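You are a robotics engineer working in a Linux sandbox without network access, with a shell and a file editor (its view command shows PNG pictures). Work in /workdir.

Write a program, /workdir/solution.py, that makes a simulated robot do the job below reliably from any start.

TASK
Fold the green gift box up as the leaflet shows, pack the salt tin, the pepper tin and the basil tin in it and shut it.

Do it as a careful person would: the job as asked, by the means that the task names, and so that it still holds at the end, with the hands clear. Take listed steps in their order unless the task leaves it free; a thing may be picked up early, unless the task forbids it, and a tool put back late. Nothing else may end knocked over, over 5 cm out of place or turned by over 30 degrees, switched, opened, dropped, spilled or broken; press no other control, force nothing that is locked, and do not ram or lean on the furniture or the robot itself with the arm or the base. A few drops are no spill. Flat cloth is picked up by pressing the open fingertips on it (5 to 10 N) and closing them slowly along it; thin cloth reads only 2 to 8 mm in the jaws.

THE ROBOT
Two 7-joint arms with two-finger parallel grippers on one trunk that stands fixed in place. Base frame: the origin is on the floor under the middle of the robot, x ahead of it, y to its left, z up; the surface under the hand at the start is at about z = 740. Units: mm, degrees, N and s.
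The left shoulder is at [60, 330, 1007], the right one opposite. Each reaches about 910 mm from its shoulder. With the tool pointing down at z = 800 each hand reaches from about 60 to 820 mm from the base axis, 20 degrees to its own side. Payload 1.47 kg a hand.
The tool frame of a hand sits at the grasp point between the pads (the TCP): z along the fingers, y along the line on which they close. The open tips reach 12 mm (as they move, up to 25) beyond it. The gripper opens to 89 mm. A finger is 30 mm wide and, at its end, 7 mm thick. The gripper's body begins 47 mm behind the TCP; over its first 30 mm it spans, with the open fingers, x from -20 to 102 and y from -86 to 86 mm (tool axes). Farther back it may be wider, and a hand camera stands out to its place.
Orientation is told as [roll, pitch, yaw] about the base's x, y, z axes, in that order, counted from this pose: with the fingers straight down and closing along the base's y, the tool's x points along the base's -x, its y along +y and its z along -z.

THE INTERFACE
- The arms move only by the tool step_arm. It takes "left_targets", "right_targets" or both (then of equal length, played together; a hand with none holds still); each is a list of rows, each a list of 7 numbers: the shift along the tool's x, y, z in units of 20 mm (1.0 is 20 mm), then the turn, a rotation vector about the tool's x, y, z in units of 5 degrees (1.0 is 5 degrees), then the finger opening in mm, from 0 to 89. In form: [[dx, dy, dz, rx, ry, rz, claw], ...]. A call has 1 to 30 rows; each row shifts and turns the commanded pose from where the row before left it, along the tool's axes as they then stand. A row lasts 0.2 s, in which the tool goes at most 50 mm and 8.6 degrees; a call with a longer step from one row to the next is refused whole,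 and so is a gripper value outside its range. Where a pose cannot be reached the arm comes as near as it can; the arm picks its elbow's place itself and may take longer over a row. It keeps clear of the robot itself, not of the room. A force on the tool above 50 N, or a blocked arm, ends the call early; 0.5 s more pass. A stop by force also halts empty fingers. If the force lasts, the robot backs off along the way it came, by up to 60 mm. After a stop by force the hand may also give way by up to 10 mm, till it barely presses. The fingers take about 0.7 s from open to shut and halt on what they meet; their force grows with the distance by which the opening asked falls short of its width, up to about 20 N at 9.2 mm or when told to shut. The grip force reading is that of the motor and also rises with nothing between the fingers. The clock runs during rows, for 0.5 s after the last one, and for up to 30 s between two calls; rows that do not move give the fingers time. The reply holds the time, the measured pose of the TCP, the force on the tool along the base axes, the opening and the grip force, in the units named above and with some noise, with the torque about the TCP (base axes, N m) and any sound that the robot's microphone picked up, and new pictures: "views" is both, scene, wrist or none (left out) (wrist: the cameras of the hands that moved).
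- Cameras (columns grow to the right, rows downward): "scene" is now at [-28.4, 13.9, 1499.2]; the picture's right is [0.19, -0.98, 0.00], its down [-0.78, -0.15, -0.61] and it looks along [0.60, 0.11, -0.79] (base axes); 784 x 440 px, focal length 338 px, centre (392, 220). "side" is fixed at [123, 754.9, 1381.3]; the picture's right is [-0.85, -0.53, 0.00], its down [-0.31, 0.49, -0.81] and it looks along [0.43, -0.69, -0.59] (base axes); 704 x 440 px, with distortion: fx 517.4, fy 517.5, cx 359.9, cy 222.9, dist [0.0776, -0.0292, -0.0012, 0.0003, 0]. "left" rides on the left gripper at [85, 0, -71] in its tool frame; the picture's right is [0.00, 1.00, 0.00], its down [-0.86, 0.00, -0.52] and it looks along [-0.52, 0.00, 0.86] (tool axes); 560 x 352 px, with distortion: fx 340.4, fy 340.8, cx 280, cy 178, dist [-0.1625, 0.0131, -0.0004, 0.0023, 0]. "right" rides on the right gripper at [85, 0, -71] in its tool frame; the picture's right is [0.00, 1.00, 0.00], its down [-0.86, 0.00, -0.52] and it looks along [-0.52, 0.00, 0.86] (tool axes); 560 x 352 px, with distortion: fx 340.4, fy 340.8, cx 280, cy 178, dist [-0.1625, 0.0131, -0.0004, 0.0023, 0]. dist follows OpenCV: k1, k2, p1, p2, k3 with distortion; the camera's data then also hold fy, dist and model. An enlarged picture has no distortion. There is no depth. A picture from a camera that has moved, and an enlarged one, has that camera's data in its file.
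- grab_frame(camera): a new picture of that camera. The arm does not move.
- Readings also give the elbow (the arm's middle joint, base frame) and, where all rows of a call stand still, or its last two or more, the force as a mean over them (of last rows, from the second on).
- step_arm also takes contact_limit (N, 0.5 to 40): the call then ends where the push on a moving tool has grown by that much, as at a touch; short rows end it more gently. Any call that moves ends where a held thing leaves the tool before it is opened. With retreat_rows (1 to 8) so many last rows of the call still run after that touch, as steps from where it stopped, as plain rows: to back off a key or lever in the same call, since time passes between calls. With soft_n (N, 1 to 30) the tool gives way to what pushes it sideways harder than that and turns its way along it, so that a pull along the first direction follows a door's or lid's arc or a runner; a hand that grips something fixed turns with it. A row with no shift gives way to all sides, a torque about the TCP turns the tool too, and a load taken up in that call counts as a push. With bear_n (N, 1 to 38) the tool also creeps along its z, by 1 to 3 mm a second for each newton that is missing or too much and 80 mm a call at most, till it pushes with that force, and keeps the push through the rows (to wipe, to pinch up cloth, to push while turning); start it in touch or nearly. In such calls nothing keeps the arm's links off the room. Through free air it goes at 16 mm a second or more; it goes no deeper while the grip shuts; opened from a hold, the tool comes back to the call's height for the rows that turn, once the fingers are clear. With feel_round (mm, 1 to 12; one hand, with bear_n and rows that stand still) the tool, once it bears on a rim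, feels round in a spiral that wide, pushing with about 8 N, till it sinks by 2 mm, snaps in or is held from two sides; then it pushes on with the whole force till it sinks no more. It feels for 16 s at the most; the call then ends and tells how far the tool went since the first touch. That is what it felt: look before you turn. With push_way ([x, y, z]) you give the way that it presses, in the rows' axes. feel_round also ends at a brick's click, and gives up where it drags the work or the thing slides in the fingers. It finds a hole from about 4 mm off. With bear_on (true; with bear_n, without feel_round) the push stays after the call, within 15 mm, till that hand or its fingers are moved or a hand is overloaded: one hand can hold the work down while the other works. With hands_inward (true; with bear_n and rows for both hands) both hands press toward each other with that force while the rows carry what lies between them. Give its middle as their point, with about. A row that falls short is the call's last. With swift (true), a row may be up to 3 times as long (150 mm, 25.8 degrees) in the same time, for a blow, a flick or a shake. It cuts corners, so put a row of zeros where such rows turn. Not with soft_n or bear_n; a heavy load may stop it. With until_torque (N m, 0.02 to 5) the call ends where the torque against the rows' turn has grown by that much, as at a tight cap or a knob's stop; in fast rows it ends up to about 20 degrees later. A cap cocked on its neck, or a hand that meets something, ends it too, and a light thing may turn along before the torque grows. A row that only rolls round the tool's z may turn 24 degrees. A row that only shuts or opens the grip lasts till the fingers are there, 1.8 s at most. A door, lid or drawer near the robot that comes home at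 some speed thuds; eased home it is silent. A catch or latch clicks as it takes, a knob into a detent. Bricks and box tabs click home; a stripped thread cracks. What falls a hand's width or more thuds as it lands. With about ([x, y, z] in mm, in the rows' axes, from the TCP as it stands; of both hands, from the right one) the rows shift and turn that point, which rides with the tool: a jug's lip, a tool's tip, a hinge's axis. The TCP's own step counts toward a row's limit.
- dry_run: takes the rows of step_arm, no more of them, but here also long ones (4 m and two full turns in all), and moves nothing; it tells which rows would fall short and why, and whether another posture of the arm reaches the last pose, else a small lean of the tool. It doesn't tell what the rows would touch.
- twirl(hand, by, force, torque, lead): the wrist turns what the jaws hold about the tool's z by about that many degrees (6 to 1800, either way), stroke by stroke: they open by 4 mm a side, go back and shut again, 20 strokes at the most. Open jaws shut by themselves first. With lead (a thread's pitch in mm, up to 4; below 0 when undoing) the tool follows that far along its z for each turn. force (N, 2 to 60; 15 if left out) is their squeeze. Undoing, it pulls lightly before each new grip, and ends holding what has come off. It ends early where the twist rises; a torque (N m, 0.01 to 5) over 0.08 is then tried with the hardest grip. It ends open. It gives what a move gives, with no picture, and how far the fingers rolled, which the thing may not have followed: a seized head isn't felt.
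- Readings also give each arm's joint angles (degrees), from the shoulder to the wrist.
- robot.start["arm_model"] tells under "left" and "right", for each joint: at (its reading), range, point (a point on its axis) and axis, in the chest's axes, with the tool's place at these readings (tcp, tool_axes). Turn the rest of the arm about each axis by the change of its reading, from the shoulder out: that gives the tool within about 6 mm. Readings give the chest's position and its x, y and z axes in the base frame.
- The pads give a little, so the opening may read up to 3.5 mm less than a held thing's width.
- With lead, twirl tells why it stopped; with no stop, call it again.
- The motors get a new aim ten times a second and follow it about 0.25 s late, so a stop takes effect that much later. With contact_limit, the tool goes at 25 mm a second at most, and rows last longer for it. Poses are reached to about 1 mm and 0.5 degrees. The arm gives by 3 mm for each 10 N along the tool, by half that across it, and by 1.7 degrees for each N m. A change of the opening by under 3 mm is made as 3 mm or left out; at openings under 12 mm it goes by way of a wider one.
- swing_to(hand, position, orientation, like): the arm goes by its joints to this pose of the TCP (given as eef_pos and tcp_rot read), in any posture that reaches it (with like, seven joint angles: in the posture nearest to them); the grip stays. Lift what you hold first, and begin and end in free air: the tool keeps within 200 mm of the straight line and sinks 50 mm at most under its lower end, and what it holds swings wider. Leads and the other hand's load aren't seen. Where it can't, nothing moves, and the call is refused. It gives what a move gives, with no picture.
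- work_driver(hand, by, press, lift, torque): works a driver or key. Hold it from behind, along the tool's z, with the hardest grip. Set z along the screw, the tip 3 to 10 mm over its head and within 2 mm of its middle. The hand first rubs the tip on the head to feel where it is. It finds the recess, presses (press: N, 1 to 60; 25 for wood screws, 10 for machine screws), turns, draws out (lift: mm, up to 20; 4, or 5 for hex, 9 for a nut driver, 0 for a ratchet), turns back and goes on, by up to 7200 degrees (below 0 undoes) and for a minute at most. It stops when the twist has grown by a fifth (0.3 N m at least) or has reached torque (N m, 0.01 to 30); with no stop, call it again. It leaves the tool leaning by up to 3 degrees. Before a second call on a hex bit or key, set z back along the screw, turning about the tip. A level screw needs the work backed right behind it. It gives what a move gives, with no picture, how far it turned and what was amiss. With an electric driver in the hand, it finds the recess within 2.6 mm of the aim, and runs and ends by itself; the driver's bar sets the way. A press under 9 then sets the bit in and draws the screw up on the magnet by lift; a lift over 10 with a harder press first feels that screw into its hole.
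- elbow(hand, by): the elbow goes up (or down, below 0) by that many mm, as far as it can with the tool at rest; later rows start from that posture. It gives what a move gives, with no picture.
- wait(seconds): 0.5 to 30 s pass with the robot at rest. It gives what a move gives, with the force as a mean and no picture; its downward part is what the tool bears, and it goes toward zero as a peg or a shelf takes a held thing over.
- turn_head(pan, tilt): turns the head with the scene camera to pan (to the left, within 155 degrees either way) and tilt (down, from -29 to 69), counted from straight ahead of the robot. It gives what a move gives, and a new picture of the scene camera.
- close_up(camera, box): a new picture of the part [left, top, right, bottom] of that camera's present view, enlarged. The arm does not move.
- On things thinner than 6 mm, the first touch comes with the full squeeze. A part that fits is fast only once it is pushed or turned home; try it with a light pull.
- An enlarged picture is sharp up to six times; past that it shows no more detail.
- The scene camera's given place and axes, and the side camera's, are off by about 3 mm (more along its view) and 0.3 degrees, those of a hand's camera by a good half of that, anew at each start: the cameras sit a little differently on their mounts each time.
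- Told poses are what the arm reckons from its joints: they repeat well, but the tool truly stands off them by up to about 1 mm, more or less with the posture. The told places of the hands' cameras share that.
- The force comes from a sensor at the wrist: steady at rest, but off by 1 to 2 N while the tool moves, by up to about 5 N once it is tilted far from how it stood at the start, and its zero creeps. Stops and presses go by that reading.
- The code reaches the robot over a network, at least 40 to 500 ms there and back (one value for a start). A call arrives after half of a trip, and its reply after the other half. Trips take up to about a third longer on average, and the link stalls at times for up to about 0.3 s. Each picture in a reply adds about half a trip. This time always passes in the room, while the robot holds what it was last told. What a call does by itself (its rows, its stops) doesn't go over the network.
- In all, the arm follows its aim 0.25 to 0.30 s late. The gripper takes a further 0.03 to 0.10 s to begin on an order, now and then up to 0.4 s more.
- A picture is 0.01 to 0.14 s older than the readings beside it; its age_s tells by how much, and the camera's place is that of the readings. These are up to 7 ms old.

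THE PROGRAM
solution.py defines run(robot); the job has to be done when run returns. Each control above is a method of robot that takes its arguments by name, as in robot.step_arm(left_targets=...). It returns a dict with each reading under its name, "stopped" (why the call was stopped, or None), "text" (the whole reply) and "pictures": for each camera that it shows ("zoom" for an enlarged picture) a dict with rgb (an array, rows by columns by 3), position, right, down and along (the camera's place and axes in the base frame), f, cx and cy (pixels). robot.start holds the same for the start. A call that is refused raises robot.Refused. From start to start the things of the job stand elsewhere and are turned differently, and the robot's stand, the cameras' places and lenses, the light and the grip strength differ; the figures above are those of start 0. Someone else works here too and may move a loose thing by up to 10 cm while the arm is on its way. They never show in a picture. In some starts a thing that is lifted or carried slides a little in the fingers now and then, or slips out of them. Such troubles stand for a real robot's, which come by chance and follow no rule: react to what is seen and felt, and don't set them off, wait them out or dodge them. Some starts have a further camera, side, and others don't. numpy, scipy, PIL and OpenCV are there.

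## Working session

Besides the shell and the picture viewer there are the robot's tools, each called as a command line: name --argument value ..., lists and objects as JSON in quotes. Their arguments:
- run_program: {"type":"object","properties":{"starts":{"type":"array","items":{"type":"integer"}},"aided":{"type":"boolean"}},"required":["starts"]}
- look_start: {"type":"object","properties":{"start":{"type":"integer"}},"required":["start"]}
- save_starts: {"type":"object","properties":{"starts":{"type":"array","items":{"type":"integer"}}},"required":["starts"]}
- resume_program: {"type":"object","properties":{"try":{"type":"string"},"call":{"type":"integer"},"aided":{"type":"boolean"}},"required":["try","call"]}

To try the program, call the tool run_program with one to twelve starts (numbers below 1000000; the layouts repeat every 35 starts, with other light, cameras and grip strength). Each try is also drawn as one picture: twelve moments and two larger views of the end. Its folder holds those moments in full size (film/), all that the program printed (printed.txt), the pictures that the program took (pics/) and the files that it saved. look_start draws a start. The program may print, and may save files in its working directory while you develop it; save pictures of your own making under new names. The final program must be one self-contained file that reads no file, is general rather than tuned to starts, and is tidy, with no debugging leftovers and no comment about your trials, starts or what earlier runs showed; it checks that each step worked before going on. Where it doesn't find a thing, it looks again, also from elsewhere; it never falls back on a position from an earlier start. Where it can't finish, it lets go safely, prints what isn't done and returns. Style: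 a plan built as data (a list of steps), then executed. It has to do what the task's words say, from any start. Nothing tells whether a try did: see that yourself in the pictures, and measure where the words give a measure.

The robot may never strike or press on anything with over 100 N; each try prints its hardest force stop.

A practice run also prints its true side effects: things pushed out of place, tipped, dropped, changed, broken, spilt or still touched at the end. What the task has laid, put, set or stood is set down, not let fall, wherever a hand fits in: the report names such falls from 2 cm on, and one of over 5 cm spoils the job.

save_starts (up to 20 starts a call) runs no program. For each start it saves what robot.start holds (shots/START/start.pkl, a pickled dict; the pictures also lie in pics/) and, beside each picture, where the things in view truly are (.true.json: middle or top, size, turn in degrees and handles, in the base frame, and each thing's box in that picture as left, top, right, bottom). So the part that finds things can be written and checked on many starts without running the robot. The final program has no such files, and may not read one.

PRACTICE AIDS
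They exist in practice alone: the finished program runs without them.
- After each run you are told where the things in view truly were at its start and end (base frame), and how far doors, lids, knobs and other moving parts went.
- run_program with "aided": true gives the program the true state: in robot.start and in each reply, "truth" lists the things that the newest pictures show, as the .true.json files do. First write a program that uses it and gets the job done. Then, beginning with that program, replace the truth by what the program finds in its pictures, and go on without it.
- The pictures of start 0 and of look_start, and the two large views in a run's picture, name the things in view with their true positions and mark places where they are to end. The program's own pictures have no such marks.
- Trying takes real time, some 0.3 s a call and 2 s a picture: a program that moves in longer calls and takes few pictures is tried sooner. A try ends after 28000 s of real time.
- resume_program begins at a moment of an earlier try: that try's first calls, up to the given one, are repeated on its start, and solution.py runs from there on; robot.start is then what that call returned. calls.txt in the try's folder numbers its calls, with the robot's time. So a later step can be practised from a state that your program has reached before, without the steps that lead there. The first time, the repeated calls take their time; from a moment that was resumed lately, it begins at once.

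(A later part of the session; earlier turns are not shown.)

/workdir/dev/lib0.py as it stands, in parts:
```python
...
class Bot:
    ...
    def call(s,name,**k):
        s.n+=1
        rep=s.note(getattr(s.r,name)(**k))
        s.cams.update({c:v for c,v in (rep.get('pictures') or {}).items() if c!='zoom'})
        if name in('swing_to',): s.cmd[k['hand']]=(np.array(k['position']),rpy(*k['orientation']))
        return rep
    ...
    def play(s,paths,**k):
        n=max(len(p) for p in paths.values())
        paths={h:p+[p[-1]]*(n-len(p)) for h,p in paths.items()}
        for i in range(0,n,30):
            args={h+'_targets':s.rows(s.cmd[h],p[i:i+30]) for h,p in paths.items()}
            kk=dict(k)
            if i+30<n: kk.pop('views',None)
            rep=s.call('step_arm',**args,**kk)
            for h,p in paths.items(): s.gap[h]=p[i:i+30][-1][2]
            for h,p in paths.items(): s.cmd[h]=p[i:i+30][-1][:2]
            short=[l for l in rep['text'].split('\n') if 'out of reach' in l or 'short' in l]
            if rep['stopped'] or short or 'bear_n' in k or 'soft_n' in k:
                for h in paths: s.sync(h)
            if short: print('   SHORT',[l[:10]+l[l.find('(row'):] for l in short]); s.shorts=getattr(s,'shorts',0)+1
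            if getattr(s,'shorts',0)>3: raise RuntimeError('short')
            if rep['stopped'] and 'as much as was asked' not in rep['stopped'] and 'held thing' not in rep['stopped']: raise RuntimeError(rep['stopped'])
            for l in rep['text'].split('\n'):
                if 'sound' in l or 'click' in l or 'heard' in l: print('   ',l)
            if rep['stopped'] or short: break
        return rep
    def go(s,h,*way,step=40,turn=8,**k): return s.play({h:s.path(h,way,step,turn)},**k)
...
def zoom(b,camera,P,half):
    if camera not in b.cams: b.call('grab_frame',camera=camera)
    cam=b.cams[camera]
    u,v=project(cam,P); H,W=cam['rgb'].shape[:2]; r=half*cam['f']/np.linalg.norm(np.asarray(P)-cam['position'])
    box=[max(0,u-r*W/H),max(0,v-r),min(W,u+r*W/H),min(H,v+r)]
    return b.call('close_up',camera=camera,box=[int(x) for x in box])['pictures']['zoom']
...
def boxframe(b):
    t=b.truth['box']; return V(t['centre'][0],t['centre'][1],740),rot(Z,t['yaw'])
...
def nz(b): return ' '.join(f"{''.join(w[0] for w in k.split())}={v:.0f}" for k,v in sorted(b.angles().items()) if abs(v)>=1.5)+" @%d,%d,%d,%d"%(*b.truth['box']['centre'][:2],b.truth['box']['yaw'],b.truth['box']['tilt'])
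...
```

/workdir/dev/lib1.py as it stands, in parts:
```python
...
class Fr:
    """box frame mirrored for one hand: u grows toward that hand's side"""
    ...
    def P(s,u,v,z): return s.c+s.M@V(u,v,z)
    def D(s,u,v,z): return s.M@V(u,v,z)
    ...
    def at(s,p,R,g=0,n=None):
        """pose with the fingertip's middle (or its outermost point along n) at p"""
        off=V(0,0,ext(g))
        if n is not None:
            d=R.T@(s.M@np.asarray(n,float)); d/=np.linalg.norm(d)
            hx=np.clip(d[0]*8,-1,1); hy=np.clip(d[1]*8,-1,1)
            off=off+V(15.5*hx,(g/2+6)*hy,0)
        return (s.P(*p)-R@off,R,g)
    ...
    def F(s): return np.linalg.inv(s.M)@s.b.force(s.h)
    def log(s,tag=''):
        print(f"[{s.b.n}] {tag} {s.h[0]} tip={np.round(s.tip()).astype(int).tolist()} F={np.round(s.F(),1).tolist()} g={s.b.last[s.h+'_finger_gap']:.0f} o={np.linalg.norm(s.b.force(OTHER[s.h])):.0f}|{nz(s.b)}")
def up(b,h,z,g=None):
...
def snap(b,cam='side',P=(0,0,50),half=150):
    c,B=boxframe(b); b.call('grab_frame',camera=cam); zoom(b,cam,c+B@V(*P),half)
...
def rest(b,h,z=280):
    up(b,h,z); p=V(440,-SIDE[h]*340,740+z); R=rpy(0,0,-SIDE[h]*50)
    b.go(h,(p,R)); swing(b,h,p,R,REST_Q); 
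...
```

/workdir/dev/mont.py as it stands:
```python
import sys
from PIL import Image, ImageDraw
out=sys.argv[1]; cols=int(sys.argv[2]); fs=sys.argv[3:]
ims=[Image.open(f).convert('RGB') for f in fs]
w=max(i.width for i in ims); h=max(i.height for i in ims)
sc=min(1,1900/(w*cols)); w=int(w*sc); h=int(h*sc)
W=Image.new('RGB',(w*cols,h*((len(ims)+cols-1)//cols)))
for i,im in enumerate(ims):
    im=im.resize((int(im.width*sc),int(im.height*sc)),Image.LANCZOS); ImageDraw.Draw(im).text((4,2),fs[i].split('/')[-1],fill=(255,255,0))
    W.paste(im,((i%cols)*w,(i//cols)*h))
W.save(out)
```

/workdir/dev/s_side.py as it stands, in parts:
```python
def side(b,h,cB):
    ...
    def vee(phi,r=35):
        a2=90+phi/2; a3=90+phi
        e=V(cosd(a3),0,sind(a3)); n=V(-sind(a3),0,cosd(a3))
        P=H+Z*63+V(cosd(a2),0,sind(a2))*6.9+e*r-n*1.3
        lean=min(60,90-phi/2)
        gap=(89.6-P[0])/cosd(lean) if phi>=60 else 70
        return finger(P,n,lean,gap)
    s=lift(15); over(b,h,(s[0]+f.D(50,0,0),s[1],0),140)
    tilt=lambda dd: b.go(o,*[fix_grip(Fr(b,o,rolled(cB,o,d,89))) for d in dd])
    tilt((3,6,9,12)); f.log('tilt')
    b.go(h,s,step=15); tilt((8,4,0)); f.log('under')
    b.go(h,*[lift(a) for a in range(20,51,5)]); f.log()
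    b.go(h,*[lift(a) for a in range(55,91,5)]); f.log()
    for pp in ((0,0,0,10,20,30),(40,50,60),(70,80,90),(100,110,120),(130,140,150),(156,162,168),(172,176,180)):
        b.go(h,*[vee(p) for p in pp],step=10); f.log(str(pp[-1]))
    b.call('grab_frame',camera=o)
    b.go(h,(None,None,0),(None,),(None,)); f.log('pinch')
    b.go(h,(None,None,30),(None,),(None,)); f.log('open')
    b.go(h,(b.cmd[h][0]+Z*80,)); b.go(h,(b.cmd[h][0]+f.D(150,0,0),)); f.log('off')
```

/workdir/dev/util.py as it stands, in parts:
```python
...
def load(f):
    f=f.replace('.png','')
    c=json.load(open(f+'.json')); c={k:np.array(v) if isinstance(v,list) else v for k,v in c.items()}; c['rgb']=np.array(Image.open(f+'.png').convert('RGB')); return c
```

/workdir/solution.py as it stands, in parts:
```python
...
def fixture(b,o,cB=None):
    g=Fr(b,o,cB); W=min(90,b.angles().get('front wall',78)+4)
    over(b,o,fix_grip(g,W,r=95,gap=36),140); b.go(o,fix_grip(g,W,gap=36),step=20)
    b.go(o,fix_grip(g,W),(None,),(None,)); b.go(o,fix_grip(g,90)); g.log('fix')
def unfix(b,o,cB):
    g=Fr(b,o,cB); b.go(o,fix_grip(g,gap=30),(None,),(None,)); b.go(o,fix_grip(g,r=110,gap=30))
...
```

```bash
cd /workdir; ls runs/037_start2 runs/037_start2/pics | head -30; python3 - <<'E'
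import json
t=json.load(open('shots/2/pics/'+sorted(__import__('os').listdir('shots/2/pics'))[-1])) 
E
ls shots/2/pics; python3 -c "
import pickle
S=pickle.load(open('/workdir/shots/2/start.pkl','rb')); print(S.keys())"; head -c 2500 shots/2/pics/000_scene.true.json
```

```text
runs/037_start2:
calls.txt
film
film.png
pics
printed.txt
solution.py

runs/037_start2/pics:
180_scene.json
180_scene.png
185_right.json
185_right.png
186_zoom.json
186_zoom.png
000_left.json
000_left.png
000_left.true.json
000_right.json
000_right.png
000_right.true.json
000_scene.json
000_scene.png
000_scene.true.json
000_side.json
000_side.png
000_side.true.json
dict_keys(['stopped', 'text', 'time_s', 'left_eef_pos', 'left_tcp_rot', 'left_wrist_force', 'left_ft_torque', 'left_finger_gap', 'left_gripper_force', 'left_joint angles', 'left_elbow', 'right_eef_pos', 'right_tcp_rot', 'right_wrist_force', 'right_ft_torque', 'right_finger_gap', 'right_gripper_force', 'right_joint angles', 'right_elbow', 'chest position', 'chest axes', 'head pan, tilt', 'pictures', 'arm_model'])
{"time_s": 0.0, "things": [{"name": "green gift box", "centre": [588.0, 30.0, 741.0], "size": [176.0, 108.0, 3.0], "yaw": -173.0, "tilt": 0, "foot_top_z": [740.0, 743.0], "box": [326, 189, 373, 240]}, {"name": "salt tin", "centre": [536.0, 240.0, 749.0], "size": [70.0, 40.0, 18.0], "yaw": -74.0, "tilt": 0, "foot_top_z": [740.0, 758.0], "box": [261, 224, 290, 245]}, {"name": "green gift box inside", "top": [589.0, 26.0, 743.0], "size": [132.0, 81.0], "yaw": -173.0}, {"name": "pepper tin", "centre": [542.0, -304.0, 749.0], "size": [70.0, 40.0, 18.0], "yaw": 0.0, "tilt": 0, "foot_top_z": [740.0, 758.0], "box": [451, 199, 471, 222]}, {"name": "basil tin", "centre": [553.0, -385.0, 749.0], "size": [70.0, 40.0, 18.0], "yaw": 28.0, "tilt":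 0, "foot_top_z": [740.0, 758.0], "box": [473, 194, 499, 216]}, {"name": "green gift box right lid wing", "centre": [509.0, -151.0, 741.0], "handles": [[488.0, -164.0, 741.0]], "moves": "turns", "axis": [-0.12, 0.99, 0.0], "pivot": [532.0, -146.0, 741.0], "now": 0.0, "shut_open": [90.0, 0.0], "box": [394, 217, 425, 236]}, {"name": "green gift box right front ear", "centre": [470.0, 100.0, 741.0], "handles": [[452.0, 94.0, 741.0]], "moves": "turns", "axis": [-0.12, 0.99, 0.0], "pivot": [493.0, 105.0, 741.0], "now": -0.0, "shut_open": [90.0, 0.0], "box": [314, 240, 337, 258]}, {"name": "green gift box right back ear", "centre": [490.0, -67.0, 741.0], "handles": [[472.0, -66.0, 741.0]], "moves": "turns", "axis": [-0.12, 0.99, 0.0], "pivot": [514.0, -66.0, 741.0], "now": 0.0, "shut_open": [90.0, 0.0], "box": [374, 227, 395, 245]}, {"name": "green gift box right outer wall", "centre": [469.0, 15.0, 741.0], "moves": "turns", "axis": [-0.12, 0.99, 0.0], "pivot": [500.0, 19.0, 741.0], "now": -0.0, "shut_open": [90.0, 0.0], "box": [336, 232, 379, 260]}, {"name": "green gift box right wall top", "centre": [434.0, 11.0, 741.0], "moves": "turns", "axis": [-0.12, 0.99, 0.0], "pivot": [438.0, 11.0, 741.0], "now": 0.0, "shut_open": [90.0, 0.0], "box": [341, 250, 378, 261]}, {"name": "green gift box front wall", "centre": [578.0, 114.0, 741.0], "moves": "turns", "axis": [0.99, 0.12, 0.0], "pivot": [581.0, 83.0, 741.0], "now": 0.0, "shut_open": [90.0, 0.0], "box": [307, 196, 336, 245]}, {"name": "green gift box right inner wall", "centre": [400.0, 7.0, 741.0], "handles": [[377.0, 4.0, 741.0]], "moves": "turns", "axis": [-0.12, 0.99, 0.0], "pivot": [431.0, 10.0, 741.0], "now": 0.0, "shut_open": [90.0, 0.0], "box": [341, 252, 383, 281]}, {"name": 
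```

View /workdir/runs/037_start2/pics/186_zoom.png

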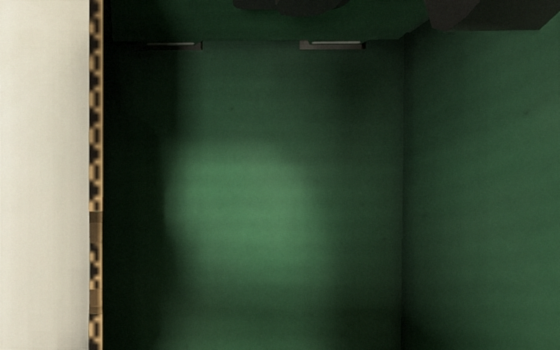

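View /workdir/runs/037_start2/pics/185_right.png

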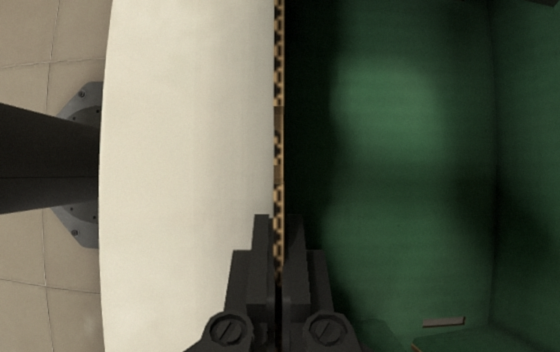

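```bash
cd /workdir; cat > dev/e22.py <<'E'
def run(robot):
    b=Bot(robot); b.gap={'left':0,'right':0}; h='left'; b.call('grab_frame',camera='scene'); cB=boxframe(b); f=Fr(b,h,cB); f.log()
    b.go(h,(None,None,13),(None,),(None,)); f.log('loose')
    R=f.R(0,0,-30)
    b.go(h,f.at((84,30,26),R,13),step=10); f.log('lean')
    b.go(h,f.at((84,30,26),R,10),(None,),(None,)); f.log('10')
    for z in (23,21,19,17,15,13,11,9):
        b.go(h,f.at((84.5,30,z),R,10),(None,),(None,),step=2); f.log(); 
        if f.F()[2]>36: break
    b.call('grab_frame',camera='right'); zoom(b,'right',f.P(80,0,15),45)
    snap(b,'side',(-80,0,50),100)
    b.go(h,(None,None,30),(None,),(None,)); f.log('open')
    b.go(h,(b.cmd[h][0]+Z*80,)); f.log()
E
cat dev/lib0.py dev/lib1.py dev/s_*.py dev/e22.py > solution.py
```

```text
(no output)
```

resume_program --try "037_start2" --call 143 --aided true

```text
start 2: the program ran to its end; ended at 368 s after 18 calls; force stops 0; side effects: gift box front is still touched; picture: runs/039_start2/film.png
truly, at the start (base frame, mm): green gift box middle [588.0, 30.0, 741.0], turned -173.0 degrees; salt tin middle [536.0, 240.0, 749.0], turned -74.0 degrees; green gift box inside top [589.0, 26.0, 743.0], turned -173.0 degrees; pepper tin middle [542.0, -304.0, 749.0], turned 0.0 degrees; basil tin middle [553.0, -385.0, 749.0], turned 28.0 degrees; green gift box right lid wing middle [509.0, -151.0, 741.0], turned to 0.0 degrees (shut 90.0, open 0.0); green gift box right front ear middle [470.0, 100.0, 741.0], turned to -0.0 degrees (shut 90.0, open 0.0); green gift box right back ear middle [490.0, -67.0, 741.0], turned to 0.0 degrees (shut 90.0, open 0.0); green gift box right outer wall middle [469.0, 15.0, 741.0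], turned to -0.0 degrees (shut 90.0, open 0.0); green gift box right wall top middle [434.0, 11.0, 741.0], turned to 0.0 degrees (shut 90.0, open 0.0); green gift box front wall middle [578.0, 114.0, 741.0], turned to 0.0 degrees (shut 90.0, open 0.0); green gift box right inner wall middle [400.0, 7.0, 741.0], turned to 0.0 degrees (shut 90.0, open 0.0); green gift box lid middle [609.0, -139.0, 741.0], turned to -0.0 degrees (shut 90.0, open 0.0); green gift box tuck flap middle [619.0, -218.0, 741.0], turned to -0.0 degrees (shut 90.0, open 0.0); green gift box back wall middle [599.0, -55.0, 741.0], turned to -0.0 degrees (shut 90.0, open 0.0); green gift box left front ear middle [686.0, 126.0, 741.0], turned to -0.0 degrees (shut 90.0, open 0.0)
truly, at the end (base frame, mm): green gift box middle [484.0, -1.0, 742.0], turned -88.0 degrees; salt tin middle [484.0, 210.0, 749.0], turned -142.0 degrees; green gift box inside top [488.0, -1.0, 743.0], turned -88.0 degrees; pepper tin middle [542.0, -304.0, 749.0], turned 0.0 degrees; basil tin middle [553.0, -385.0, 749.0], turned 28.0 degrees; green gift box left inner wall middle [480.0, 98.0, 808.0], turned to 70.5 degrees (shut 90.0, open 0.0); green gift box right front ear middle [456.0, -83.0, 772.0], turned to 97.7 degrees (shut 90.0, open 0.0); green gift box front wall middle [430.0, -3.0, 773.0], turned to 89.7 degrees (shut 90.0, open 0.0); green gift box left lid wing middle [547.0, 102.0, 856.0], turned to 0.5 degrees (shut 90.0, open 0.0); green gift box left wall top middle [479.0, 127.0, 795.0], turned to 37.6 degrees (shut 90.0, open 0.0); green gift box left back ear middle [516.0, 86.0, 775.0], turned to 87.8 degrees (shut 90.0, open 0.0); green gift box left outer wall middle [480.0, 107.0,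 766.0], turned to 51.8 degrees (shut 90.0, open 0.0); green gift box left front ear middle [450.0, 83.0, 772.0], turned to 89.8 degrees (shut 90.0, open 0.0); green gift box lid middle [551.0, 2.0, 856.0], turned to 7.7 degrees (shut 90.0, open 0.0); green gift box right back ear middle [523.0, -84.0, 775.0], turned to 89.3 degrees (shut 90.0, open 0.0); green gift box right outer wall middle [488.0, -121.0, 742.0], turned to 0.6 degrees (shut 90.0, open 0.0)
truly, parts that move: green gift box right lid wing turns from 90 (shut) to 0 (open) degrees: 0 at the start, 0 to 0 on the way, 0 at the end; green gift box right front ear turns from 90 (shut) to 0 (open) degrees: -0 at the start, -0 to 97.7 on the way, 97.7 at the end; green gift box right back ear turns from 90 (shut) to 0 (open) degrees: 0 at the start, 0 to 89.3 on the way, 89.3 at the end; green gift box right outer wall turns from 90 (shut) to 0 (open) degrees: -0 at the start, -0 to 0.8 on the way, 0.6 at the end; green gift box right wall top turns from 90 (shut) to 0 (open) degrees: 0 at the start, 0 to 0 on the way, 0 at the end; green gift box front wall turns from 90 (shut) to 0 (open) degrees: 0 at the start, 0 to 90.9 on the way, 89.7 at the end; green gift box right inner wall turns from 90 (shut) to 0 (open) degrees: 0 at the start, 0 to 0 on the way, 0 at the end; green gift box lid turns from 90 (shut) to 0 (open) degrees: -0 at the start, -0 to 8.2 on the way, 7.7 at the end
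[1]  l tip=[84, 0, 35] F=[2.0, -1.0, -1.9] g=9 o=3|bw=80 fw=91 lbe=90 lfe=90 liw=120 low=90 lwt=59 l=8 rbe=89 rfe=98 @484,-1,-88,1
[2] loose l tip=[84, 0, 36] F=[-0.7, -0.6, -0.5] g=13 o=1|bw=80 fw=90 lbe=90 lfe=90 liw=118 low=90 lwt=55 l=8 rbe=89 rfe=98 @484,-1,-88,0
[3] lean l tip=[84, 29, 26] F=[-0.7, -1.2, -0.2] g=12 o=0|bw=80 fw=90 lbe=90 lfe=90 liw=119 low=90 lwt=57 l=8 rbe=89 rfe=98 @484,-1,-88,0
[4] 10 l tip=[85, 30, 26] F=[1.2, -0.6, -0.2] g=10 o=1|bw=80 fw=90 lbe=90 lfe=90 liw=120 low=90 lwt=59 l=8 rbe=89 rfe=98 @484,-1,-88,0
[5]  l tip=[84, 30, 26] F=[1.9, -1.6, 3.4] g=10 o=2|bw=80 fw=90 lbe=90 lfe=90 liw=119 low=90 lwt=60 l=8 rbe=89 rfe=98 @484,-1,-88,0
[6]  l tip=[84, 30, 23] F=[2.1, -1.0, 3.4] g=10 o=2|bw=80 fw=90 lbe=90 lfe=90 liw=119 low=90 lwt=60 l=8 rbe=89 rfe=98 @484,-1,-88,0
[7]  l tip=[84, 30, 22] F=[2.4, -0.9, 3.4] g=10 o=2|bw=81 fw=90 lbe=90 lfe=90 liw=119 low=90 lwt=60 l=8 rbe=89 rfe=98 @484,-1,-88,0
[8]  l tip=[84, 31, 21] F=[2.9, -1.0, 6.0] g=10 o=2|bw=81 fw=90 lbe=90 lfe=90 liw=119 low=90 lwt=60 l=8 rbe=89 rfe=98 @484,-1,-88,0
[9]  l tip=[84, 30, 20] F=[3.9, -1.9, 9.6] g=10 o=2|bw=81 fw=90 lbe=90 lfe=90 liw=118 low=90 lwt=61 l=8 rbe=89 rfe=98 @484,-2,-88,0
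[10]  l tip=[84, 30, 20] F=[4.7, -2.5, 13.0] g=10 o=2|bw=81 fw=90 lbe=90 lfe=90 liw=116 low=90 lwt=63 l=8 rbe=89 rfe=98 @484,-2,-88,0
[11]  l tip=[84, 30, 19] F=[5.9, -3.4, 17.3] g=10 o=3|bw=81 fw=90 lbe=90 lfe=90 liw=114 low=90 lwt=65 l=8 rbe=89 rfe=98 @484,-2,-88,0
[12]  l tip=[84, 30, 19] F=[6.5, -4.0, 19.8] g=10 o=3|bw=82 fw=90 lbe=90 lfe=90 liw=111 low=90 lwt=68 l=8 rbe=89 rfe=98 @484,-2,-88,0
[17] open l tip=[84, 30, 20] F=[-0.7, -1.4, 1.6] g=30 o=1|bw=81 fw=90 lbe=89 lfe=90 liw=107 low=89 lwt=60 l=8 rbe=89 rfe=98 @484,-1,-88,0
[18]  l tip=[84, 29, 90] F=[-0.5, -0.2, -0.4] g=30 o=1|bw=81 fw=90 lbe=88 lfe=90 liw=70 low=52 lwt=38 l=8 rbe=89 rfe=98 @484,-1,-88,0
```

```bash
cd /workdir; ls runs/039_start2/pics; python3 dev/mont.py pics/m.png 2 runs/039_start2/pics/*zoom.png
cat > dev/e22.py <<'E'
def run(robot):
    b=Bot(robot); b.gap={'left':0,'right':0}; h='left'; b.call('grab_frame',camera='scene'); cB=boxframe(b); f=Fr(b,h,cB); f.log()
    b.go(h,(None,None,13),(None,),(None,)); f.log('loose')
    R=f.R(0,0,-30)
    b.go(h,f.at((84,30,26),R,13),step=10); f.log('lean')
    b.go(h,f.at((84,30,26),R,10),(None,),(None,)); f.log('10')
    for z in (17,11,9,7,5,3,1,-1,-3,-5):
        b.go(h,f.at((84.5,30,z),R,10),(None,),(None,),step=2); f.log(); 
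        if f.F()[2]>36: break
    b.call('grab_frame',camera='right'); zoom(b,'right',f.P(80,0,15),45)
    snap(b,'side',(-80,0,50),100)
    b.go(h,(None,None,30),(None,),(None,)); f.log('open')
    b.go(h,(b.cmd[h][0]+Z*80,)); f.log()
E
cat dev/lib0.py dev/lib1.py dev/s_*.py dev/e22.py > solution.py
```

```text
188_scene.json
188_scene.png
200_right.json
200_right.png
201_zoom.json
201_zoom.png
202_side.json
202_side.png
203_zoom.json
203_zoom.png
```

resume_program --try "037_start2" --call 143 --aided true

```text
start 2: the program ran to its end; ended at 371 s after 18 calls; force stops 0; side effects: gift box front is still touched; picture: runs/040_start2/film.png
truly, at the start (base frame, mm): green gift box middle [588.0, 30.0, 741.0], turned -173.0 degrees; salt tin middle [536.0, 240.0, 749.0], turned -74.0 degrees; green gift box inside top [589.0, 26.0, 743.0], turned -173.0 degrees; pepper tin middle [542.0, -304.0, 749.0], turned 0.0 degrees; basil tin middle [553.0, -385.0, 749.0], turned 28.0 degrees; green gift box right lid wing middle [509.0, -151.0, 741.0], turned to 0.0 degrees (shut 90.0, open 0.0); green gift box right front ear middle [470.0, 100.0, 741.0], turned to -0.0 degrees (shut 90.0, open 0.0); green gift box right back ear middle [490.0, -67.0, 741.0], turned to 0.0 degrees (shut 90.0, open 0.0); green gift box right outer wall middle [469.0, 15.0, 741.0], turned to -0.0 degrees (shut 90.0, open 0.0); green gift box right wall top middle [434.0, 11.0, 741.0], turned to 0.0 degrees (shut 90.0, open 0.0); green gift box front wall middle [578.0, 114.0, 741.0], turned to 0.0 degrees (shut 90.0, open 0.0); green gift box right inner wall middle [400.0, 7.0, 741.0], turned to 0.0 degrees (shut 90.0, open 0.0); green gift box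 lid middle [609.0, -139.0, 741.0], turned to -0.0 degrees (shut 90.0, open 0.0); green gift box tuck flap middle [619.0, -218.0, 741.0], turned to -0.0 degrees (shut 90.0, open 0.0); green gift box back wall middle [599.0, -55.0, 741.0], turned to -0.0 degrees (shut 90.0, open 0.0); green gift box left front ear middle [686.0, 126.0, 741.0], turned to -0.0 degrees (shut 90.0, open 0.0)
truly, at the end (base frame, mm): green gift box middle [484.0, -2.0, 742.0], turned -88.0 degrees; salt tin middle [484.0, 210.0, 749.0], turned -142.0 degrees; green gift box inside top [488.0, -2.0, 743.0], turned -88.0 degrees; pepper tin middle [542.0, -304.0, 749.0], turned 0.0 degrees; basil tin middle [553.0, -385.0, 749.0], turned 28.0 degrees; green gift box left wall top middle [481.0, 83.0, 805.0], turned to 90.1 degrees (shut 90.0, open 0.0); green gift box left lid wing middle [532.0, 100.0, 857.0], turned to 0.5 degrees (shut 90.0, open 0.0); green gift box right front ear middle [456.0, -84.0, 772.0], turned to 97.7 degrees (shut 90.0, open 0.0); green gift box front wall middle [430.0, -3.0, 773.0], turned to 89.8 degrees (shut 90.0, open 0.0); green gift box left inner wall middle [481.0, 80.0, 774.0], turned to 89.2 degrees (shut 90.0, open 0.0); green gift box left outer wall middle [481.0, 87.0, 773.0], turned to 89.5 degrees (shut 90.0, open 0.0); green gift box left back ear middle [512.0, 84.0, 772.0], turned to 89.5 degrees (shut 90.0, open 0.0); green gift box left front ear middle [451.0, 82.0, 772.0], turned to 89.5 degrees (shut 90.0, open 0.0); green gift box lid middle [535.0, 0.0, 857.0], turned to 7.8 degrees (shut 90.0, open 0.0); green gift box right back ear middle [518.0, -86.0, 772.0], turned to 89.3 degrees (shut 90.0, open 0.0); green gift box right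 outer wall middle [488.0, -122.0, 742.0], turned to 0.6 degrees (shut 90.0, open 0.0)
truly, parts that move: green gift box right lid wing turns from 90 (shut) to 0 (open) degrees: 0 at the start, 0 to 0 on the way, 0 at the end; green gift box right front ear turns from 90 (shut) to 0 (open) degrees: -0 at the start, -0 to 97.7 on the way, 97.7 at the end; green gift box right back ear turns from 90 (shut) to 0 (open) degrees: 0 at the start, 0 to 89.3 on the way, 89.3 at the end; green gift box right outer wall turns from 90 (shut) to 0 (open) degrees: -0 at the start, -0 to 0.8 on the way, 0.6 at the end; green gift box right wall top turns from 90 (shut) to 0 (open) degrees: 0 at the start, 0 to 0 on the way, 0 at the end; green gift box front wall turns from 90 (shut) to 0 (open) degrees: 0 at the start, 0 to 90.9 on the way, 89.8 at the end; green gift box right inner wall turns from 90 (shut) to 0 (open) degrees: 0 at the start, 0 to 0 on the way, 0 at the end; green gift box lid turns from 90 (shut) to 0 (open) degrees: -0 at the start, -0 to 8.2 on the way, 7.8 at the end
[1]  l tip=[84, 0, 35] F=[2.0, -1.0, -1.9] g=9 o=3|bw=80 fw=91 lbe=90 lfe=90 liw=120 low=90 lwt=59 l=8 rbe=89 rfe=98 @484,-1,-88,1
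[2] loose l tip=[84, 0, 36] F=[-1.3, -0.4, -0.3] g=14 o=1|bw=80 fw=90 lbe=90 lfe=90 liw=116 low=90 lwt=55 l=8 rbe=89 rfe=98 @484,0,-88,0
[3] lean l tip=[83, 30, 27] F=[-0.8, -1.4, -0.4] g=13 o=1|bw=80 fw=90 lbe=90 lfe=90 liw=118 low=90 lwt=57 l=8 rbe=89 rfe=98 @484,-1,-88,0
[4] 10 l tip=[84, 30, 26] F=[1.8, -0.4, -0.2] g=10 o=2|bw=80 fw=90 lbe=90 lfe=90 liw=120 low=90 lwt=59 l=8 rbe=89 rfe=98 @484,-1,-88,0
[5]  l tip=[84, 30, 21] F=[2.8, -0.7, 5.6] g=10 o=3|bw=80 fw=90 lbe=90 lfe=90 liw=119 low=90 lwt=59 l=8 rbe=89 rfe=98 @484,-2,-88,0
[6]  l tip=[84, 30, 19] F=[6.3, -3.5, 17.5] g=10 o=3|bw=81 fw=90 lbe=90 lfe=90 liw=116 low=90 lwt=63 l=8 rbe=89 rfe=98 @484,-2,-88,0
[7]  l tip=[83, 30, 19] F=[7.6, -4.5, 22.0] g=10 o=3|bw=81 fw=90 lbe=90 lfe=90 liw=113 low=90 lwt=65 l=8 rbe=89 rfe=98 @484,-2,-88,0
[8]  l tip=[83, 30, 19] F=[6.9, -4.6, 24.0] g=10 o=3|bw=82 fw=90 lbe=90 lfe=90 liw=110 low=90 lwt=69 l=8 rbe=89 rfe=98 @484,-2,-88,0
[9]  l tip=[83, 30, 19] F=[2.3, -1.0, 2.6] g=10 o=3|bw=82 fw=90 lbe=90 lfe=90 liw=112 low=90 lwt=68 l=8 rbe=89 rfe=98 @484,-3,-88,0
    heard: click, click
[10]  l tip=[82, 31, 17] F=[7.8, -6.2, 34.2] g=10 o=3|bw=82 fw=90 lbe=90 lfe=90 liw=100 low=90 lwt=80 l=8 rbe=89 rfe=98 @484,-3,-89,0
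[11]  l tip=[81, 31, 16] F=[7.1, -6.4, 35.8] g=10 o=3|bw=83 fw=90 lbe=90 lfe=90 liw=96 low=90 lwt=85 l=8 rbe=89 rfe=98 @484,-3,-89,0
[12]  l tip=[81, 32, 16] F=[7.6, -5.5, 38.8] g=10 o=4|bw=84 fw=90 lbe=90 lfe=90 liw=93 low=90 lwt=88 l=8 rbe=89 rfe=98 @484,-3,-89,0
[17] open l tip=[83, 30, 16] F=[-0.9, -0.3, -0.1] g=30 o=1|bw=88 fw=90 lbe=90 lfe=90 liw=89 low=90 lwt=90 l=8 rbe=89 rfe=98 @484,-2,-88,0
[18]  l tip=[85, 30, 79] F=[-0.4, -0.5, -0.3] g=30 o=1|bw=88 fw=90 lbe=90 lfe=90 liw=89 low=90 lwt=90 l=8 rbe=89 rfe=98 @484,-2,-88,0
```

View /workdir/pics/m.png

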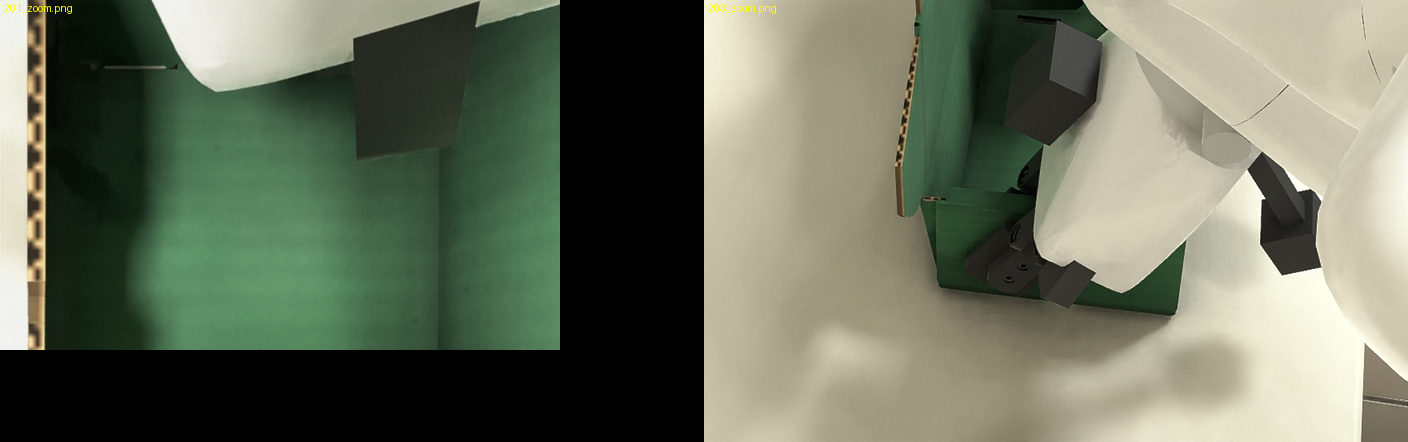

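```bash
cd /workdir; python3 - <<'E'
import re
s=open('dev/lib0.py').read()
s=s.replace("""            if rep['stopped'] or short: break
        return rep""","""            if 'click' in rep['text']: s.clicks=getattr(s,'clicks',0)+rep['text'].count('click')
            if rep['stopped'] and 'held thing' in rep['stopped']:
                j=int(rep['stopped'].split('row ')[1].split()[0]); print('   left the tool',j)
                return s.play({h:p[i+j-1:] for h,p in paths.items()},**k)
            if rep['stopped'] or short: break
        return rep""")
open('dev/lib0.py','w').write(s)
s=open('dev/s_side.py').read()
i=s.index("    for pp in ((0,0,0,10")
s=s[:i]+'''    for pp in ((0,0,0,10,20,30,40,50,60),(70,80,90,100,110,120),(130,140,150),(156,162,168)):
        b.go(h,*[vee(p) for p in pp],step=10); f.log(str(pp[-1]))
    R=f.R(0,0,-30)
    b.go(h,f.at((83,0,33),f.R(0,0,0),14),f.at((84,30,27),R,13),step=10); f.log('lean')
    b.go(h,f.at((84.5,30,26),R,10),(None,),(None,)); f.log('10'); b.clicks=0
    for z in (17,12,9,6,3,1,-1,-3,-5):
        b.go(h,f.at((84.5,30,z),R,10),(None,),(None,),step=2); f.log(); 
        if f.F()[2]>36 or b.clicks>=2: break
    b.go(h,f.at((84.5,30,20),R,10),step=3); b.go(h,(None,None,30),(None,),(None,)); f.log('open')
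    b.go(h,(b.cmd[h][0]+f.D(0,-30,80),))
'''
open('dev/s_side.py','w').write(s)
E
cat > dev/e23.py <<'E'
def run(robot):
    b=Bot(robot); b.gap={'left':0,'right':0}; b.call('grab_frame',camera='scene'); cB=boxframe(b)
    side(b,'left',cB); rest(b,'left'); unfix(b,'right',cB); rest(b,'right')
    b.call('grab_frame',camera='scene'); cB=boxframe(b); print(nz(b))
    fixture(b,'left',cB); side(b,'right',cB); rest(b,'right'); unfix(b,'left',cB); rest(b,'left')
    snap(b,'scene',(0,0,50),150); snap(b,'side',(0,0,80),170); print(nz(b))
E
cat dev/lib0.py dev/lib1.py dev/s_*.py dev/e23.py > solution.py
```

```text
(no output)
```

resume_program --try "036_start2" --call 126 --aided true

```text
start 2: the program crashed; ended at 403 s after 49 calls; force stops 1, the hardest at 58 N; side effects: none; picture: runs/041_start2/film.png
truly, at the start (base frame, mm): green gift box middle [588.0, 30.0, 741.0], turned -173.0 degrees; salt tin middle [536.0, 240.0, 749.0], turned -74.0 degrees; green gift box inside top [589.0, 26.0, 743.0], turned -173.0 degrees; pepper tin middle [542.0, -304.0, 749.0], turned 0.0 degrees; basil tin middle [553.0, -385.0, 749.0], turned 28.0 degrees; green gift box right lid wing middle [509.0, -151.0, 741.0], turned to 0.0 degrees (shut 90.0, open 0.0); green gift box right front ear middle [470.0, 100.0, 741.0], turned to -0.0 degrees (shut 90.0, open 0.0); green gift box right back ear middle [490.0, -67.0, 741.0], turned to 0.0 degrees (shut 90.0, open 0.0); green gift box right outer wall middle [469.0, 15.0, 741.0], turned to -0.0 degrees (shut 90.0, open 0.0); green gift box right wall top middle [434.0, 11.0, 741.0], turned to 0.0 degrees (shut 90.0, open 0.0); green gift box front wall middle [578.0, 114.0, 741.0], turned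 to 0.0 degrees (shut 90.0, open 0.0); green gift box right inner wall middle [400.0, 7.0, 741.0], turned to 0.0 degrees (shut 90.0, open 0.0); green gift box lid middle [609.0, -139.0, 741.0], turned to -0.0 degrees (shut 90.0, open 0.0); green gift box tuck flap middle [619.0, -218.0, 741.0], turned to -0.0 degrees (shut 90.0, open 0.0); green gift box back wall middle [599.0, -55.0, 741.0], turned to -0.0 degrees (shut 90.0, open 0.0); green gift box left front ear middle [686.0, 126.0, 741.0], turned to -0.0 degrees (shut 90.0, open 0.0)
truly, at the end (base frame, mm): green gift box middle [498.0, 27.0, 741.0], turned -84.0 degrees; salt tin middle [484.0, 213.0, 749.0], turned -146.0 degrees; green gift box inside top [502.0, 27.0, 743.0], turned -84.0 degrees; pepper tin middle [542.0, -304.0, 749.0], turned 0.0 degrees; basil tin middle [553.0, -385.0, 749.0], turned 28.0 degrees; green gift box front wall middle [445.0, 21.0, 773.0], turned to 91.3 degrees (shut 90.0, open 0.0); green gift box right front ear middle [477.0, -60.0, 771.0], turned to 93.3 degrees (shut 90.0, open 0.0); green gift box right back ear middle [543.0, -54.0, 775.0], turned to 89.2 degrees (shut 90.0, open 0.0); green gift box left front ear middle [459.0, 108.0, 771.0], turned to 90.0 degrees (shut 90.0, open 0.0); green gift box right outer wall middle [511.0, -93.0, 742.0], turned to 0.5 degrees (shut 90.0, open 0.0); green gift box right lid wing middle [576.0, -66.0, 856.0], turned to 1.3 degrees (shut 90.0, open 0.0); green gift box left inner wall middle [487.0, 126.0, 810.0], turned to 69.9 degrees (shut 90.0, open 0.0); green gift box right wall top middle [515.0, -127.0, 742.0], turned to 0.5 degrees (shut 90.0, open 0.0); green gift box left outer wall middle [486.0, 134.0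, 766.0], turned to 50.8 degrees (shut 90.0, open 0.0); green gift box left back ear middle [524.0, 114.0, 775.0], turned to 92.9 degrees (shut 90.0, open 0.0); green gift box left wall top middle [483.0, 154.0, 794.0], turned to 35.7 degrees (shut 90.0, open 0.0)
truly, parts that move: green gift box right lid wing turns from 90 (shut) to 0 (open) degrees: 0 at the start, 0 to 1.5 on the way, 1.3 at the end; green gift box right front ear turns from 90 (shut) to 0 (open) degrees: -0 at the start, -23.9 to 164.6 on the way, 93.3 at the end; green gift box right back ear turns from 90 (shut) to 0 (open) degrees: 0 at the start, -1.1 to 152.7 on the way, 89.2 at the end; green gift box right outer wall turns from 90 (shut) to 0 (open) degrees: -0 at the start, -0 to 11.6 on the way, 0.5 at the end; green gift box right wall top turns from 90 (shut) to 0 (open) degrees: 0 at the start, 0 to 0.5 on the way, 0.5 at the end; green gift box front wall turns from 90 (shut) to 0 (open) degrees: 0 at the start, 0 to 92.6 on the way, 91.3 at the end; green gift box right inner wall turns from 90 (shut) to 0 (open) degrees: 0 at the start, 0 to 0.1 on the way, 0.1 at the end; green gift box lid turns from 90 (shut) to 0 (open) degrees: -0 at the start, -0 to 11.8 on the way, 7.1 at the end
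lwt=34 l=7 rbe=89 rfe=98 @479,19,-81,1
   left the tool 4
[40] tilt r tip=[250, -1, 10] F=[0.1, -0.5, -0.1] g=0 o=0|bw=80 fw=92 lbe=93 lfe=90 liw=70 low=51 lwt=36 l=7 rbe=89 rfe=98 @491,35,-82,0
[42] under r tip=[200, -1, 10] F=[0.3, -0.4, 0.1] g=0 o=1|bw=80 fw=91 lbe=93 lfe=90 liw=70 low=51 lwt=36 l=7 rbe=89 rfe=98 @493,35,-83,0
[43]  r tip=[161, 0, 76] F=[0.4, -0.2, 0.0] g=0 o=1|bw=80 fw=91 lbe=93 lfe=90 liw=70 low=51 lwt=36 l=7 rbe=89 rfe=98 @493,35,-83,0
[44]  r tip=[93, 0, 100] F=[0.5, -0.6, -0.1] g=0 o=1|bw=80 fw=91 lbe=93 lfe=90 liw=70 low=51 lwt=36 l=7 rbe=89 rfe=98 @493,35,-83,0
[45] 60 r tip=[73, 0, 59] F=[0.3, -0.6, 0.1] g=70 o=0|bw=80 fw=91 lbe=93 lfe=90 liw=70 low=51 lwt=36 l=7 rbe=89 rfe=98 @493,35,-83,0
[46] 120 r tip=[70, 1, 47] F=[1.4, -1.6, 11.4] g=46 o=0|bw=80 fw=93 lbe=93 lfe=90 liw=70 low=51 lwt=36 l=7 rbe=89 rfe=96 @493,35,-83,0
[47] 150 r tip=[66, 1, 54] F=[-4.8, -5.3, 33.1] g=31 o=1|bw=80 fw=93 lbe=93 lfe=90 liw=70 low=51 lwt=36 l=7 rbe=89 rfe=95 row=2 @493,35,-83,1
[48] 168 r tip=[62, 2, 57] F=[-12.7, -7.3, 43.6] g=20 o=4|bw=80 fw=93 lbe=93 lfe=90 liw=70 low=51 lwt=36 l=7 rbe=89 rfe=95 row=2 @493,35,-83,2
Traceback (most recent call last):
  File "solution.py", line 369, in run
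    fixture(b,'left',cB); side(b,'right',cB); rest(b,'right'); unfix(b,'left',cB); rest(b,'left')
                          ~~~~^^^^^^^^^^^^^^
  File "solution.py", line 358, in side
    b.go(h,f.at((83,0,33),f.R(0,0,0),14),f.at((84,30,27),R,13),step=10); f.log('lean')
    ~~~~^^^^^^^^^^^^^^^^^^^^^^^^^^^^^^^^^^^^^^^^^^^^^^^^^^^^^^^^^^^^^^^
  File "solution.py", line 69, in go
    def go(s,h,*way,step=40,turn=8,**k): return s.play({h:s.path(h,way,step,turn)},**k)
                                                ~~~~~~^^^^^^^^^^^^^^^^^^^^^^^^^^^^^^^^^
  File "solution.py", line 60, in play
    if rep['stopped'] and 'as much as was asked' not in rep['stopped'] and 'held thing' not in rep['stopped']: raise RuntimeError(rep['stopped'])
                                                                                                               ^^^^^^^^^^^^^^^^^^^^^^^^^^^^^^^^^^
RuntimeError: stopped in row 3 (right hand): the force on the tool passed its limit at 58 N (the readings are from after the stop); the commanded pose is now the measured one
```

```bash
cd /workdir; cut -c1-150 runs/041_start2/printed.txt | head -32; cat runs/041_start2/calls.txt | sed -n '126,175p' | tr '\n' ';'
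```

```text
[3] tilt l tip=[249, 0, 21] F=[1.3, -3.8, 24.2] g=0 o=2|bw=79 fw=90 lbe=93 lfe=94 l=8 rbe=89 rfe=98 row=12 @484,-4,-88,12
[5] under l tip=[204, 4, 21] F=[7.7, -0.9, 24.6] g=0 o=8|bw=78 fw=90 lbe=93 lfe=94 liw=7 low=14 lwt=7 l=8 rbe=89 rfe=98 @484,-2,-88,0
[6]  l tip=[161, -1, 76] F=[0.6, -0.1, -1.2] g=0 o=3|bw=78 fw=90 lbe=93 lfe=94 liw=7 low=46 lwt=8 l=8 rbe=89 rfe=98 @485,-3,-88,0
[7]  l tip=[93, -1, 101] F=[1.2, -0.3, -0.1] g=0 o=7|bw=78 fw=90 lbe=93 lfe=94 liw=5 low=84 lwt=6 l=8 rbe=89 rfe=98 @485,-3,-88,0
[8] 60 l tip=[73, -1, 60] F=[2.7, -0.2, 1.0] g=70 o=4|bw=78 fw=90 lbe=93 lfe=95 liw=13 low=91 lwt=38 l=8 rbe=89 rfe=98 @485,-3,-88,0
[9] 120 l tip=[71, -1, 41] F=[0.6, -0.6, 2.5] g=44 o=5|bw=79 fw=90 lbe=95 lfe=94 liw=48 low=90 lwt=69 l=8 rbe=89 rfe=98 @485,-2,-88,0
[10] 150 l tip=[77, 0, 34] F=[0.6, -1.3, 3.1] g=24 o=4|bw=79 fw=90 lbe=90 lfe=94 liw=86 low=89 lwt=67 l=8 rbe=89 rfe=98 @485,-2,-88,0
[11] 168 l tip=[82, -1, 31] F=[-0.3, -0.8, 2.5] g=15 o=2|bw=79 fw=90 lbe=89 lfe=89 liw=104 low=89 lwt=65 l=8 rbe=89 rfe=98 @485,-2,-88,0
   left the tool 5
[13] lean l tip=[83, 30, 27] F=[-2.1, -1.8, 0.6] g=13 o=2|bw=80 fw=89 lbe=90 lfe=90 liw=119 low=90 lwt=55 l=8 rbe=89 rfe=98 @487,-1,-88,0
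[14] 10 l tip=[85, 29, 26] F=[-1.4, -1.2, 1.0] g=10 o=1|bw=80 fw=89 lbe=90 lfe=90 liw=121 low=90 lwt=58 l=8 rbe=89 rfe=98 @486,-1,-88,0
   left the tool 6
[16]  l tip=[84, 30, 20] F=[0.6, -0.5, 7.1] g=11 o=0|bw=80 fw=90 lbe=90 lfe=90 liw=120 low=90 lwt=58 l=8 rbe=89 rfe=98 @486,-1,-88,0
[17]  l tip=[84, 30, 20] F=[1.7, -2.5, 15.6] g=11 o=1|bw=81 fw=90 lbe=90 lfe=90 liw=116 low=90 lwt=62 l=8 rbe=89 rfe=98 @486,-1,-88,0
[18]  l tip=[84, 30, 19] F=[3.7, -4.3, 22.6] g=11 o=1|bw=81 fw=90 lbe=90 lfe=90 liw=113 low=90 lwt=66 l=8 rbe=89 rfe=98 @486,-2,-88,0
[19]  l tip=[83, 30, 18] F=[5.2, -5.6, 27.9] g=11 o=2|bw=82 fw=90 lbe=90 lfe=90 liw=109 low=90 lwt=69 l=8 rbe=89 rfe=98 @486,-2,-88,0
   left the tool 4
[21]  l tip=[82, 32, 19] F=[7.6, -6.7, 36.4] g=11 o=3|bw=82 fw=90 lbe=90 lfe=91 liw=109 low=90 lwt=69 l=8 rbe=89 rfe=98 @486,-2,-89,0
[23] open l tip=[84, 30, 22] F=[-0.4, 1.0, 2.0] g=30 o=1|bw=81 fw=90 lbe=90 lfe=90 liw=104 low=90 lwt=63 l=8 rbe=89 rfe=98 @486,-1,-88,0
bw=79 fw=90 lbe=88 lfe=90 liw=70 low=52 lwt=38 l=8 rbe=89 rfe=98 @486,-2,-88,0
[37] fix l tip=[33, -54, 38] F=[-0.7, -0.7, 4.7] g=38 o=0|bw=90 fw=92 lbe=144 lfe=90 liw=81 low=73 lwt=34 l=7 rbe=89 rfe=98 @479,19,-81,1
   left the tool 4
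[40] tilt r tip=[250, -1, 10] F=[0.1, -0.5, -0.1] g=0 o=0|bw=80 fw=92 lbe=93 lfe=90 liw=70 low=51 lwt=36 l=7 rbe=89 rfe=98 @491,35,-82,0
[42] under r tip=[200, -1, 10] F=[0.3, -0.4, 0.1] g=0 o=1|bw=80 fw=91 lbe=93 lfe=90 liw=70 low=51 lwt=36 l=7 rbe=89 rfe=98 @493,35,-83,0
[43]  r tip=[161, 0, 76] F=[0.4, -0.2, 0.0] g=0 o=1|bw=80 fw=91 lbe=93 lfe=90 liw=70 low=51 lwt=36 l=7 rbe=89 rfe=98 @493,35,-83,0
[44]  r tip=[93, 0, 100] F=[0.5, -0.6, -0.1] g=0 o=1|bw=80 fw=91 lbe=93 lfe=90 liw=70 low=51 lwt=36 l=7 rbe=89 rfe=98 @493,35,-83,0
[45] 60 r tip=[73, 0, 59] F=[0.3, -0.6, 0.1] g=70 o=0|bw=80 fw=91 lbe=93 lfe=90 liw=70 low=51 lwt=36 l=7 rbe=89 rfe=98 @493,35,-83,0
[46] 120 r tip=[70, 1, 47] F=[1.4, -1.6, 11.4] g=46 o=0|bw=80 fw=93 lbe=93 lfe=90 liw=70 low=51 lwt=36 l=7 rbe=89 rfe=96 @493,35,-83,0
[47] 150 r tip=[66, 1, 54] F=[-4.8, -5.3, 33.1] g=31 o=1|bw=80 fw=93 lbe=93 lfe=90 liw=70 low=51 lwt=36 l=7 rbe=89 rfe=95 row=2 @493,35,-83,1
[48] 168 r tip=[62, 2, 57] F=[-12.7, -7.3, 43.6] g=20 o=4|bw=80 fw=93 lbe=93 lfe=90 liw=70 low=51 lwt=36 l=7 rbe=89 rfe=95 row=2 @493,35,-83,2
Traceback (most recent call last):
126 316.4 s swing_to;127 316.6 s grab_frame;128 320.0 s step_arm;129 322.3 s step_arm;130 323.9 s step_arm;131 325.4 s step_arm;132 327.5 s step_arm;133 330.0 s step_arm;134 333.1 s step_arm;135 335.0 s step_arm;136 336.4 s step_arm;137 337.7 s step_arm;138 340.1 s step_arm;139 341.0 s step_arm;140 342.3 s step_arm;141 344.4 s step_arm;142 345.5 s step_arm;143 347.3 s step_arm;144 348.8 s step_arm;145 350.3 s step_arm;146 351.9 s step_arm;147 352.9 s step_arm;148 354.8 s step_arm;149 356.3 s step_arm;150 357.8 s step_arm;151 359.5 s step_arm;152 362.6 s step_arm;153 363.6 s swing_to;154 365.9 s step_arm;155 367.0 s step_arm;156 368.6 s step_arm;157 370.7 s step_arm;158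 371.6 s swing_to;159 371.8 s grab_frame;160 374.7 s step_arm;161 376.7 s step_arm;162 378.4 s step_arm;163 379.4 s step_arm;164 382.7 s step_arm;165 384.4 s step_arm;166 385.3 s step_arm;167 386.9 s step_arm;168 388.9 s step_arm;169 391.1 s step_arm;170 393.4 s step_arm;171 396.5 s step_arm;172 398.4 s step_arm;173 400.4 s step_arm;174 401.8 s step_arm;175 403.1 s step_arm;
```

```bash
cd /workdir; python3 - <<'E'
s=open('dev/lib1.py').read()
s=s.replace("g={s.b.last[s.h+'_finger_gap']:.0f} o=","g={s.b.last[s.h+'_finger_gap']:.1f}/{s.b.last[s.h+'_gripper_force']:.0f} o=")
s+='''
def bear(b,h,n,g=None,rows=3,way=-Z,**k):
    R=b.cmd[h][1]; return b.go(h,*[(None,None,g)]*rows,bear_n=n,push_way=[float(x) for x in R.T@way],**k)
'''
open('dev/lib1.py','w').write(s)
E
cat > dev/e24.py <<'E'
def run(robot):
    b=Bot(robot); b.gap={'left':10,'right':0}; h='left'; b.call('grab_frame',camera='scene'); cB=boxframe(b); f=Fr(b,h,cB); f.log()
    R=f.R(0,0,-30)
    for n,g in ((8,10),(15,10),(20,10),(20,13),(25,13),(30,13),(35,13)):
        r=bear(b,h,n,g,5); f.log(f'{n} {g}'); print([l for l in r['text'].split('\n') if 'bear' in l or 'stop' in l or 'push' in l], b.last['left_ft_torque'])
        if getattr(b,'clicks',0)>1: break
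    b.go(h,(None,None,30),(None,),(None,)); f.log('open')
    b.go(h,(b.cmd[h][0]+Z*80,)); f.log()
E
cat dev/lib0.py dev/lib1.py dev/s_*.py dev/e24.py > solution.py
```

```text
(no output)
```

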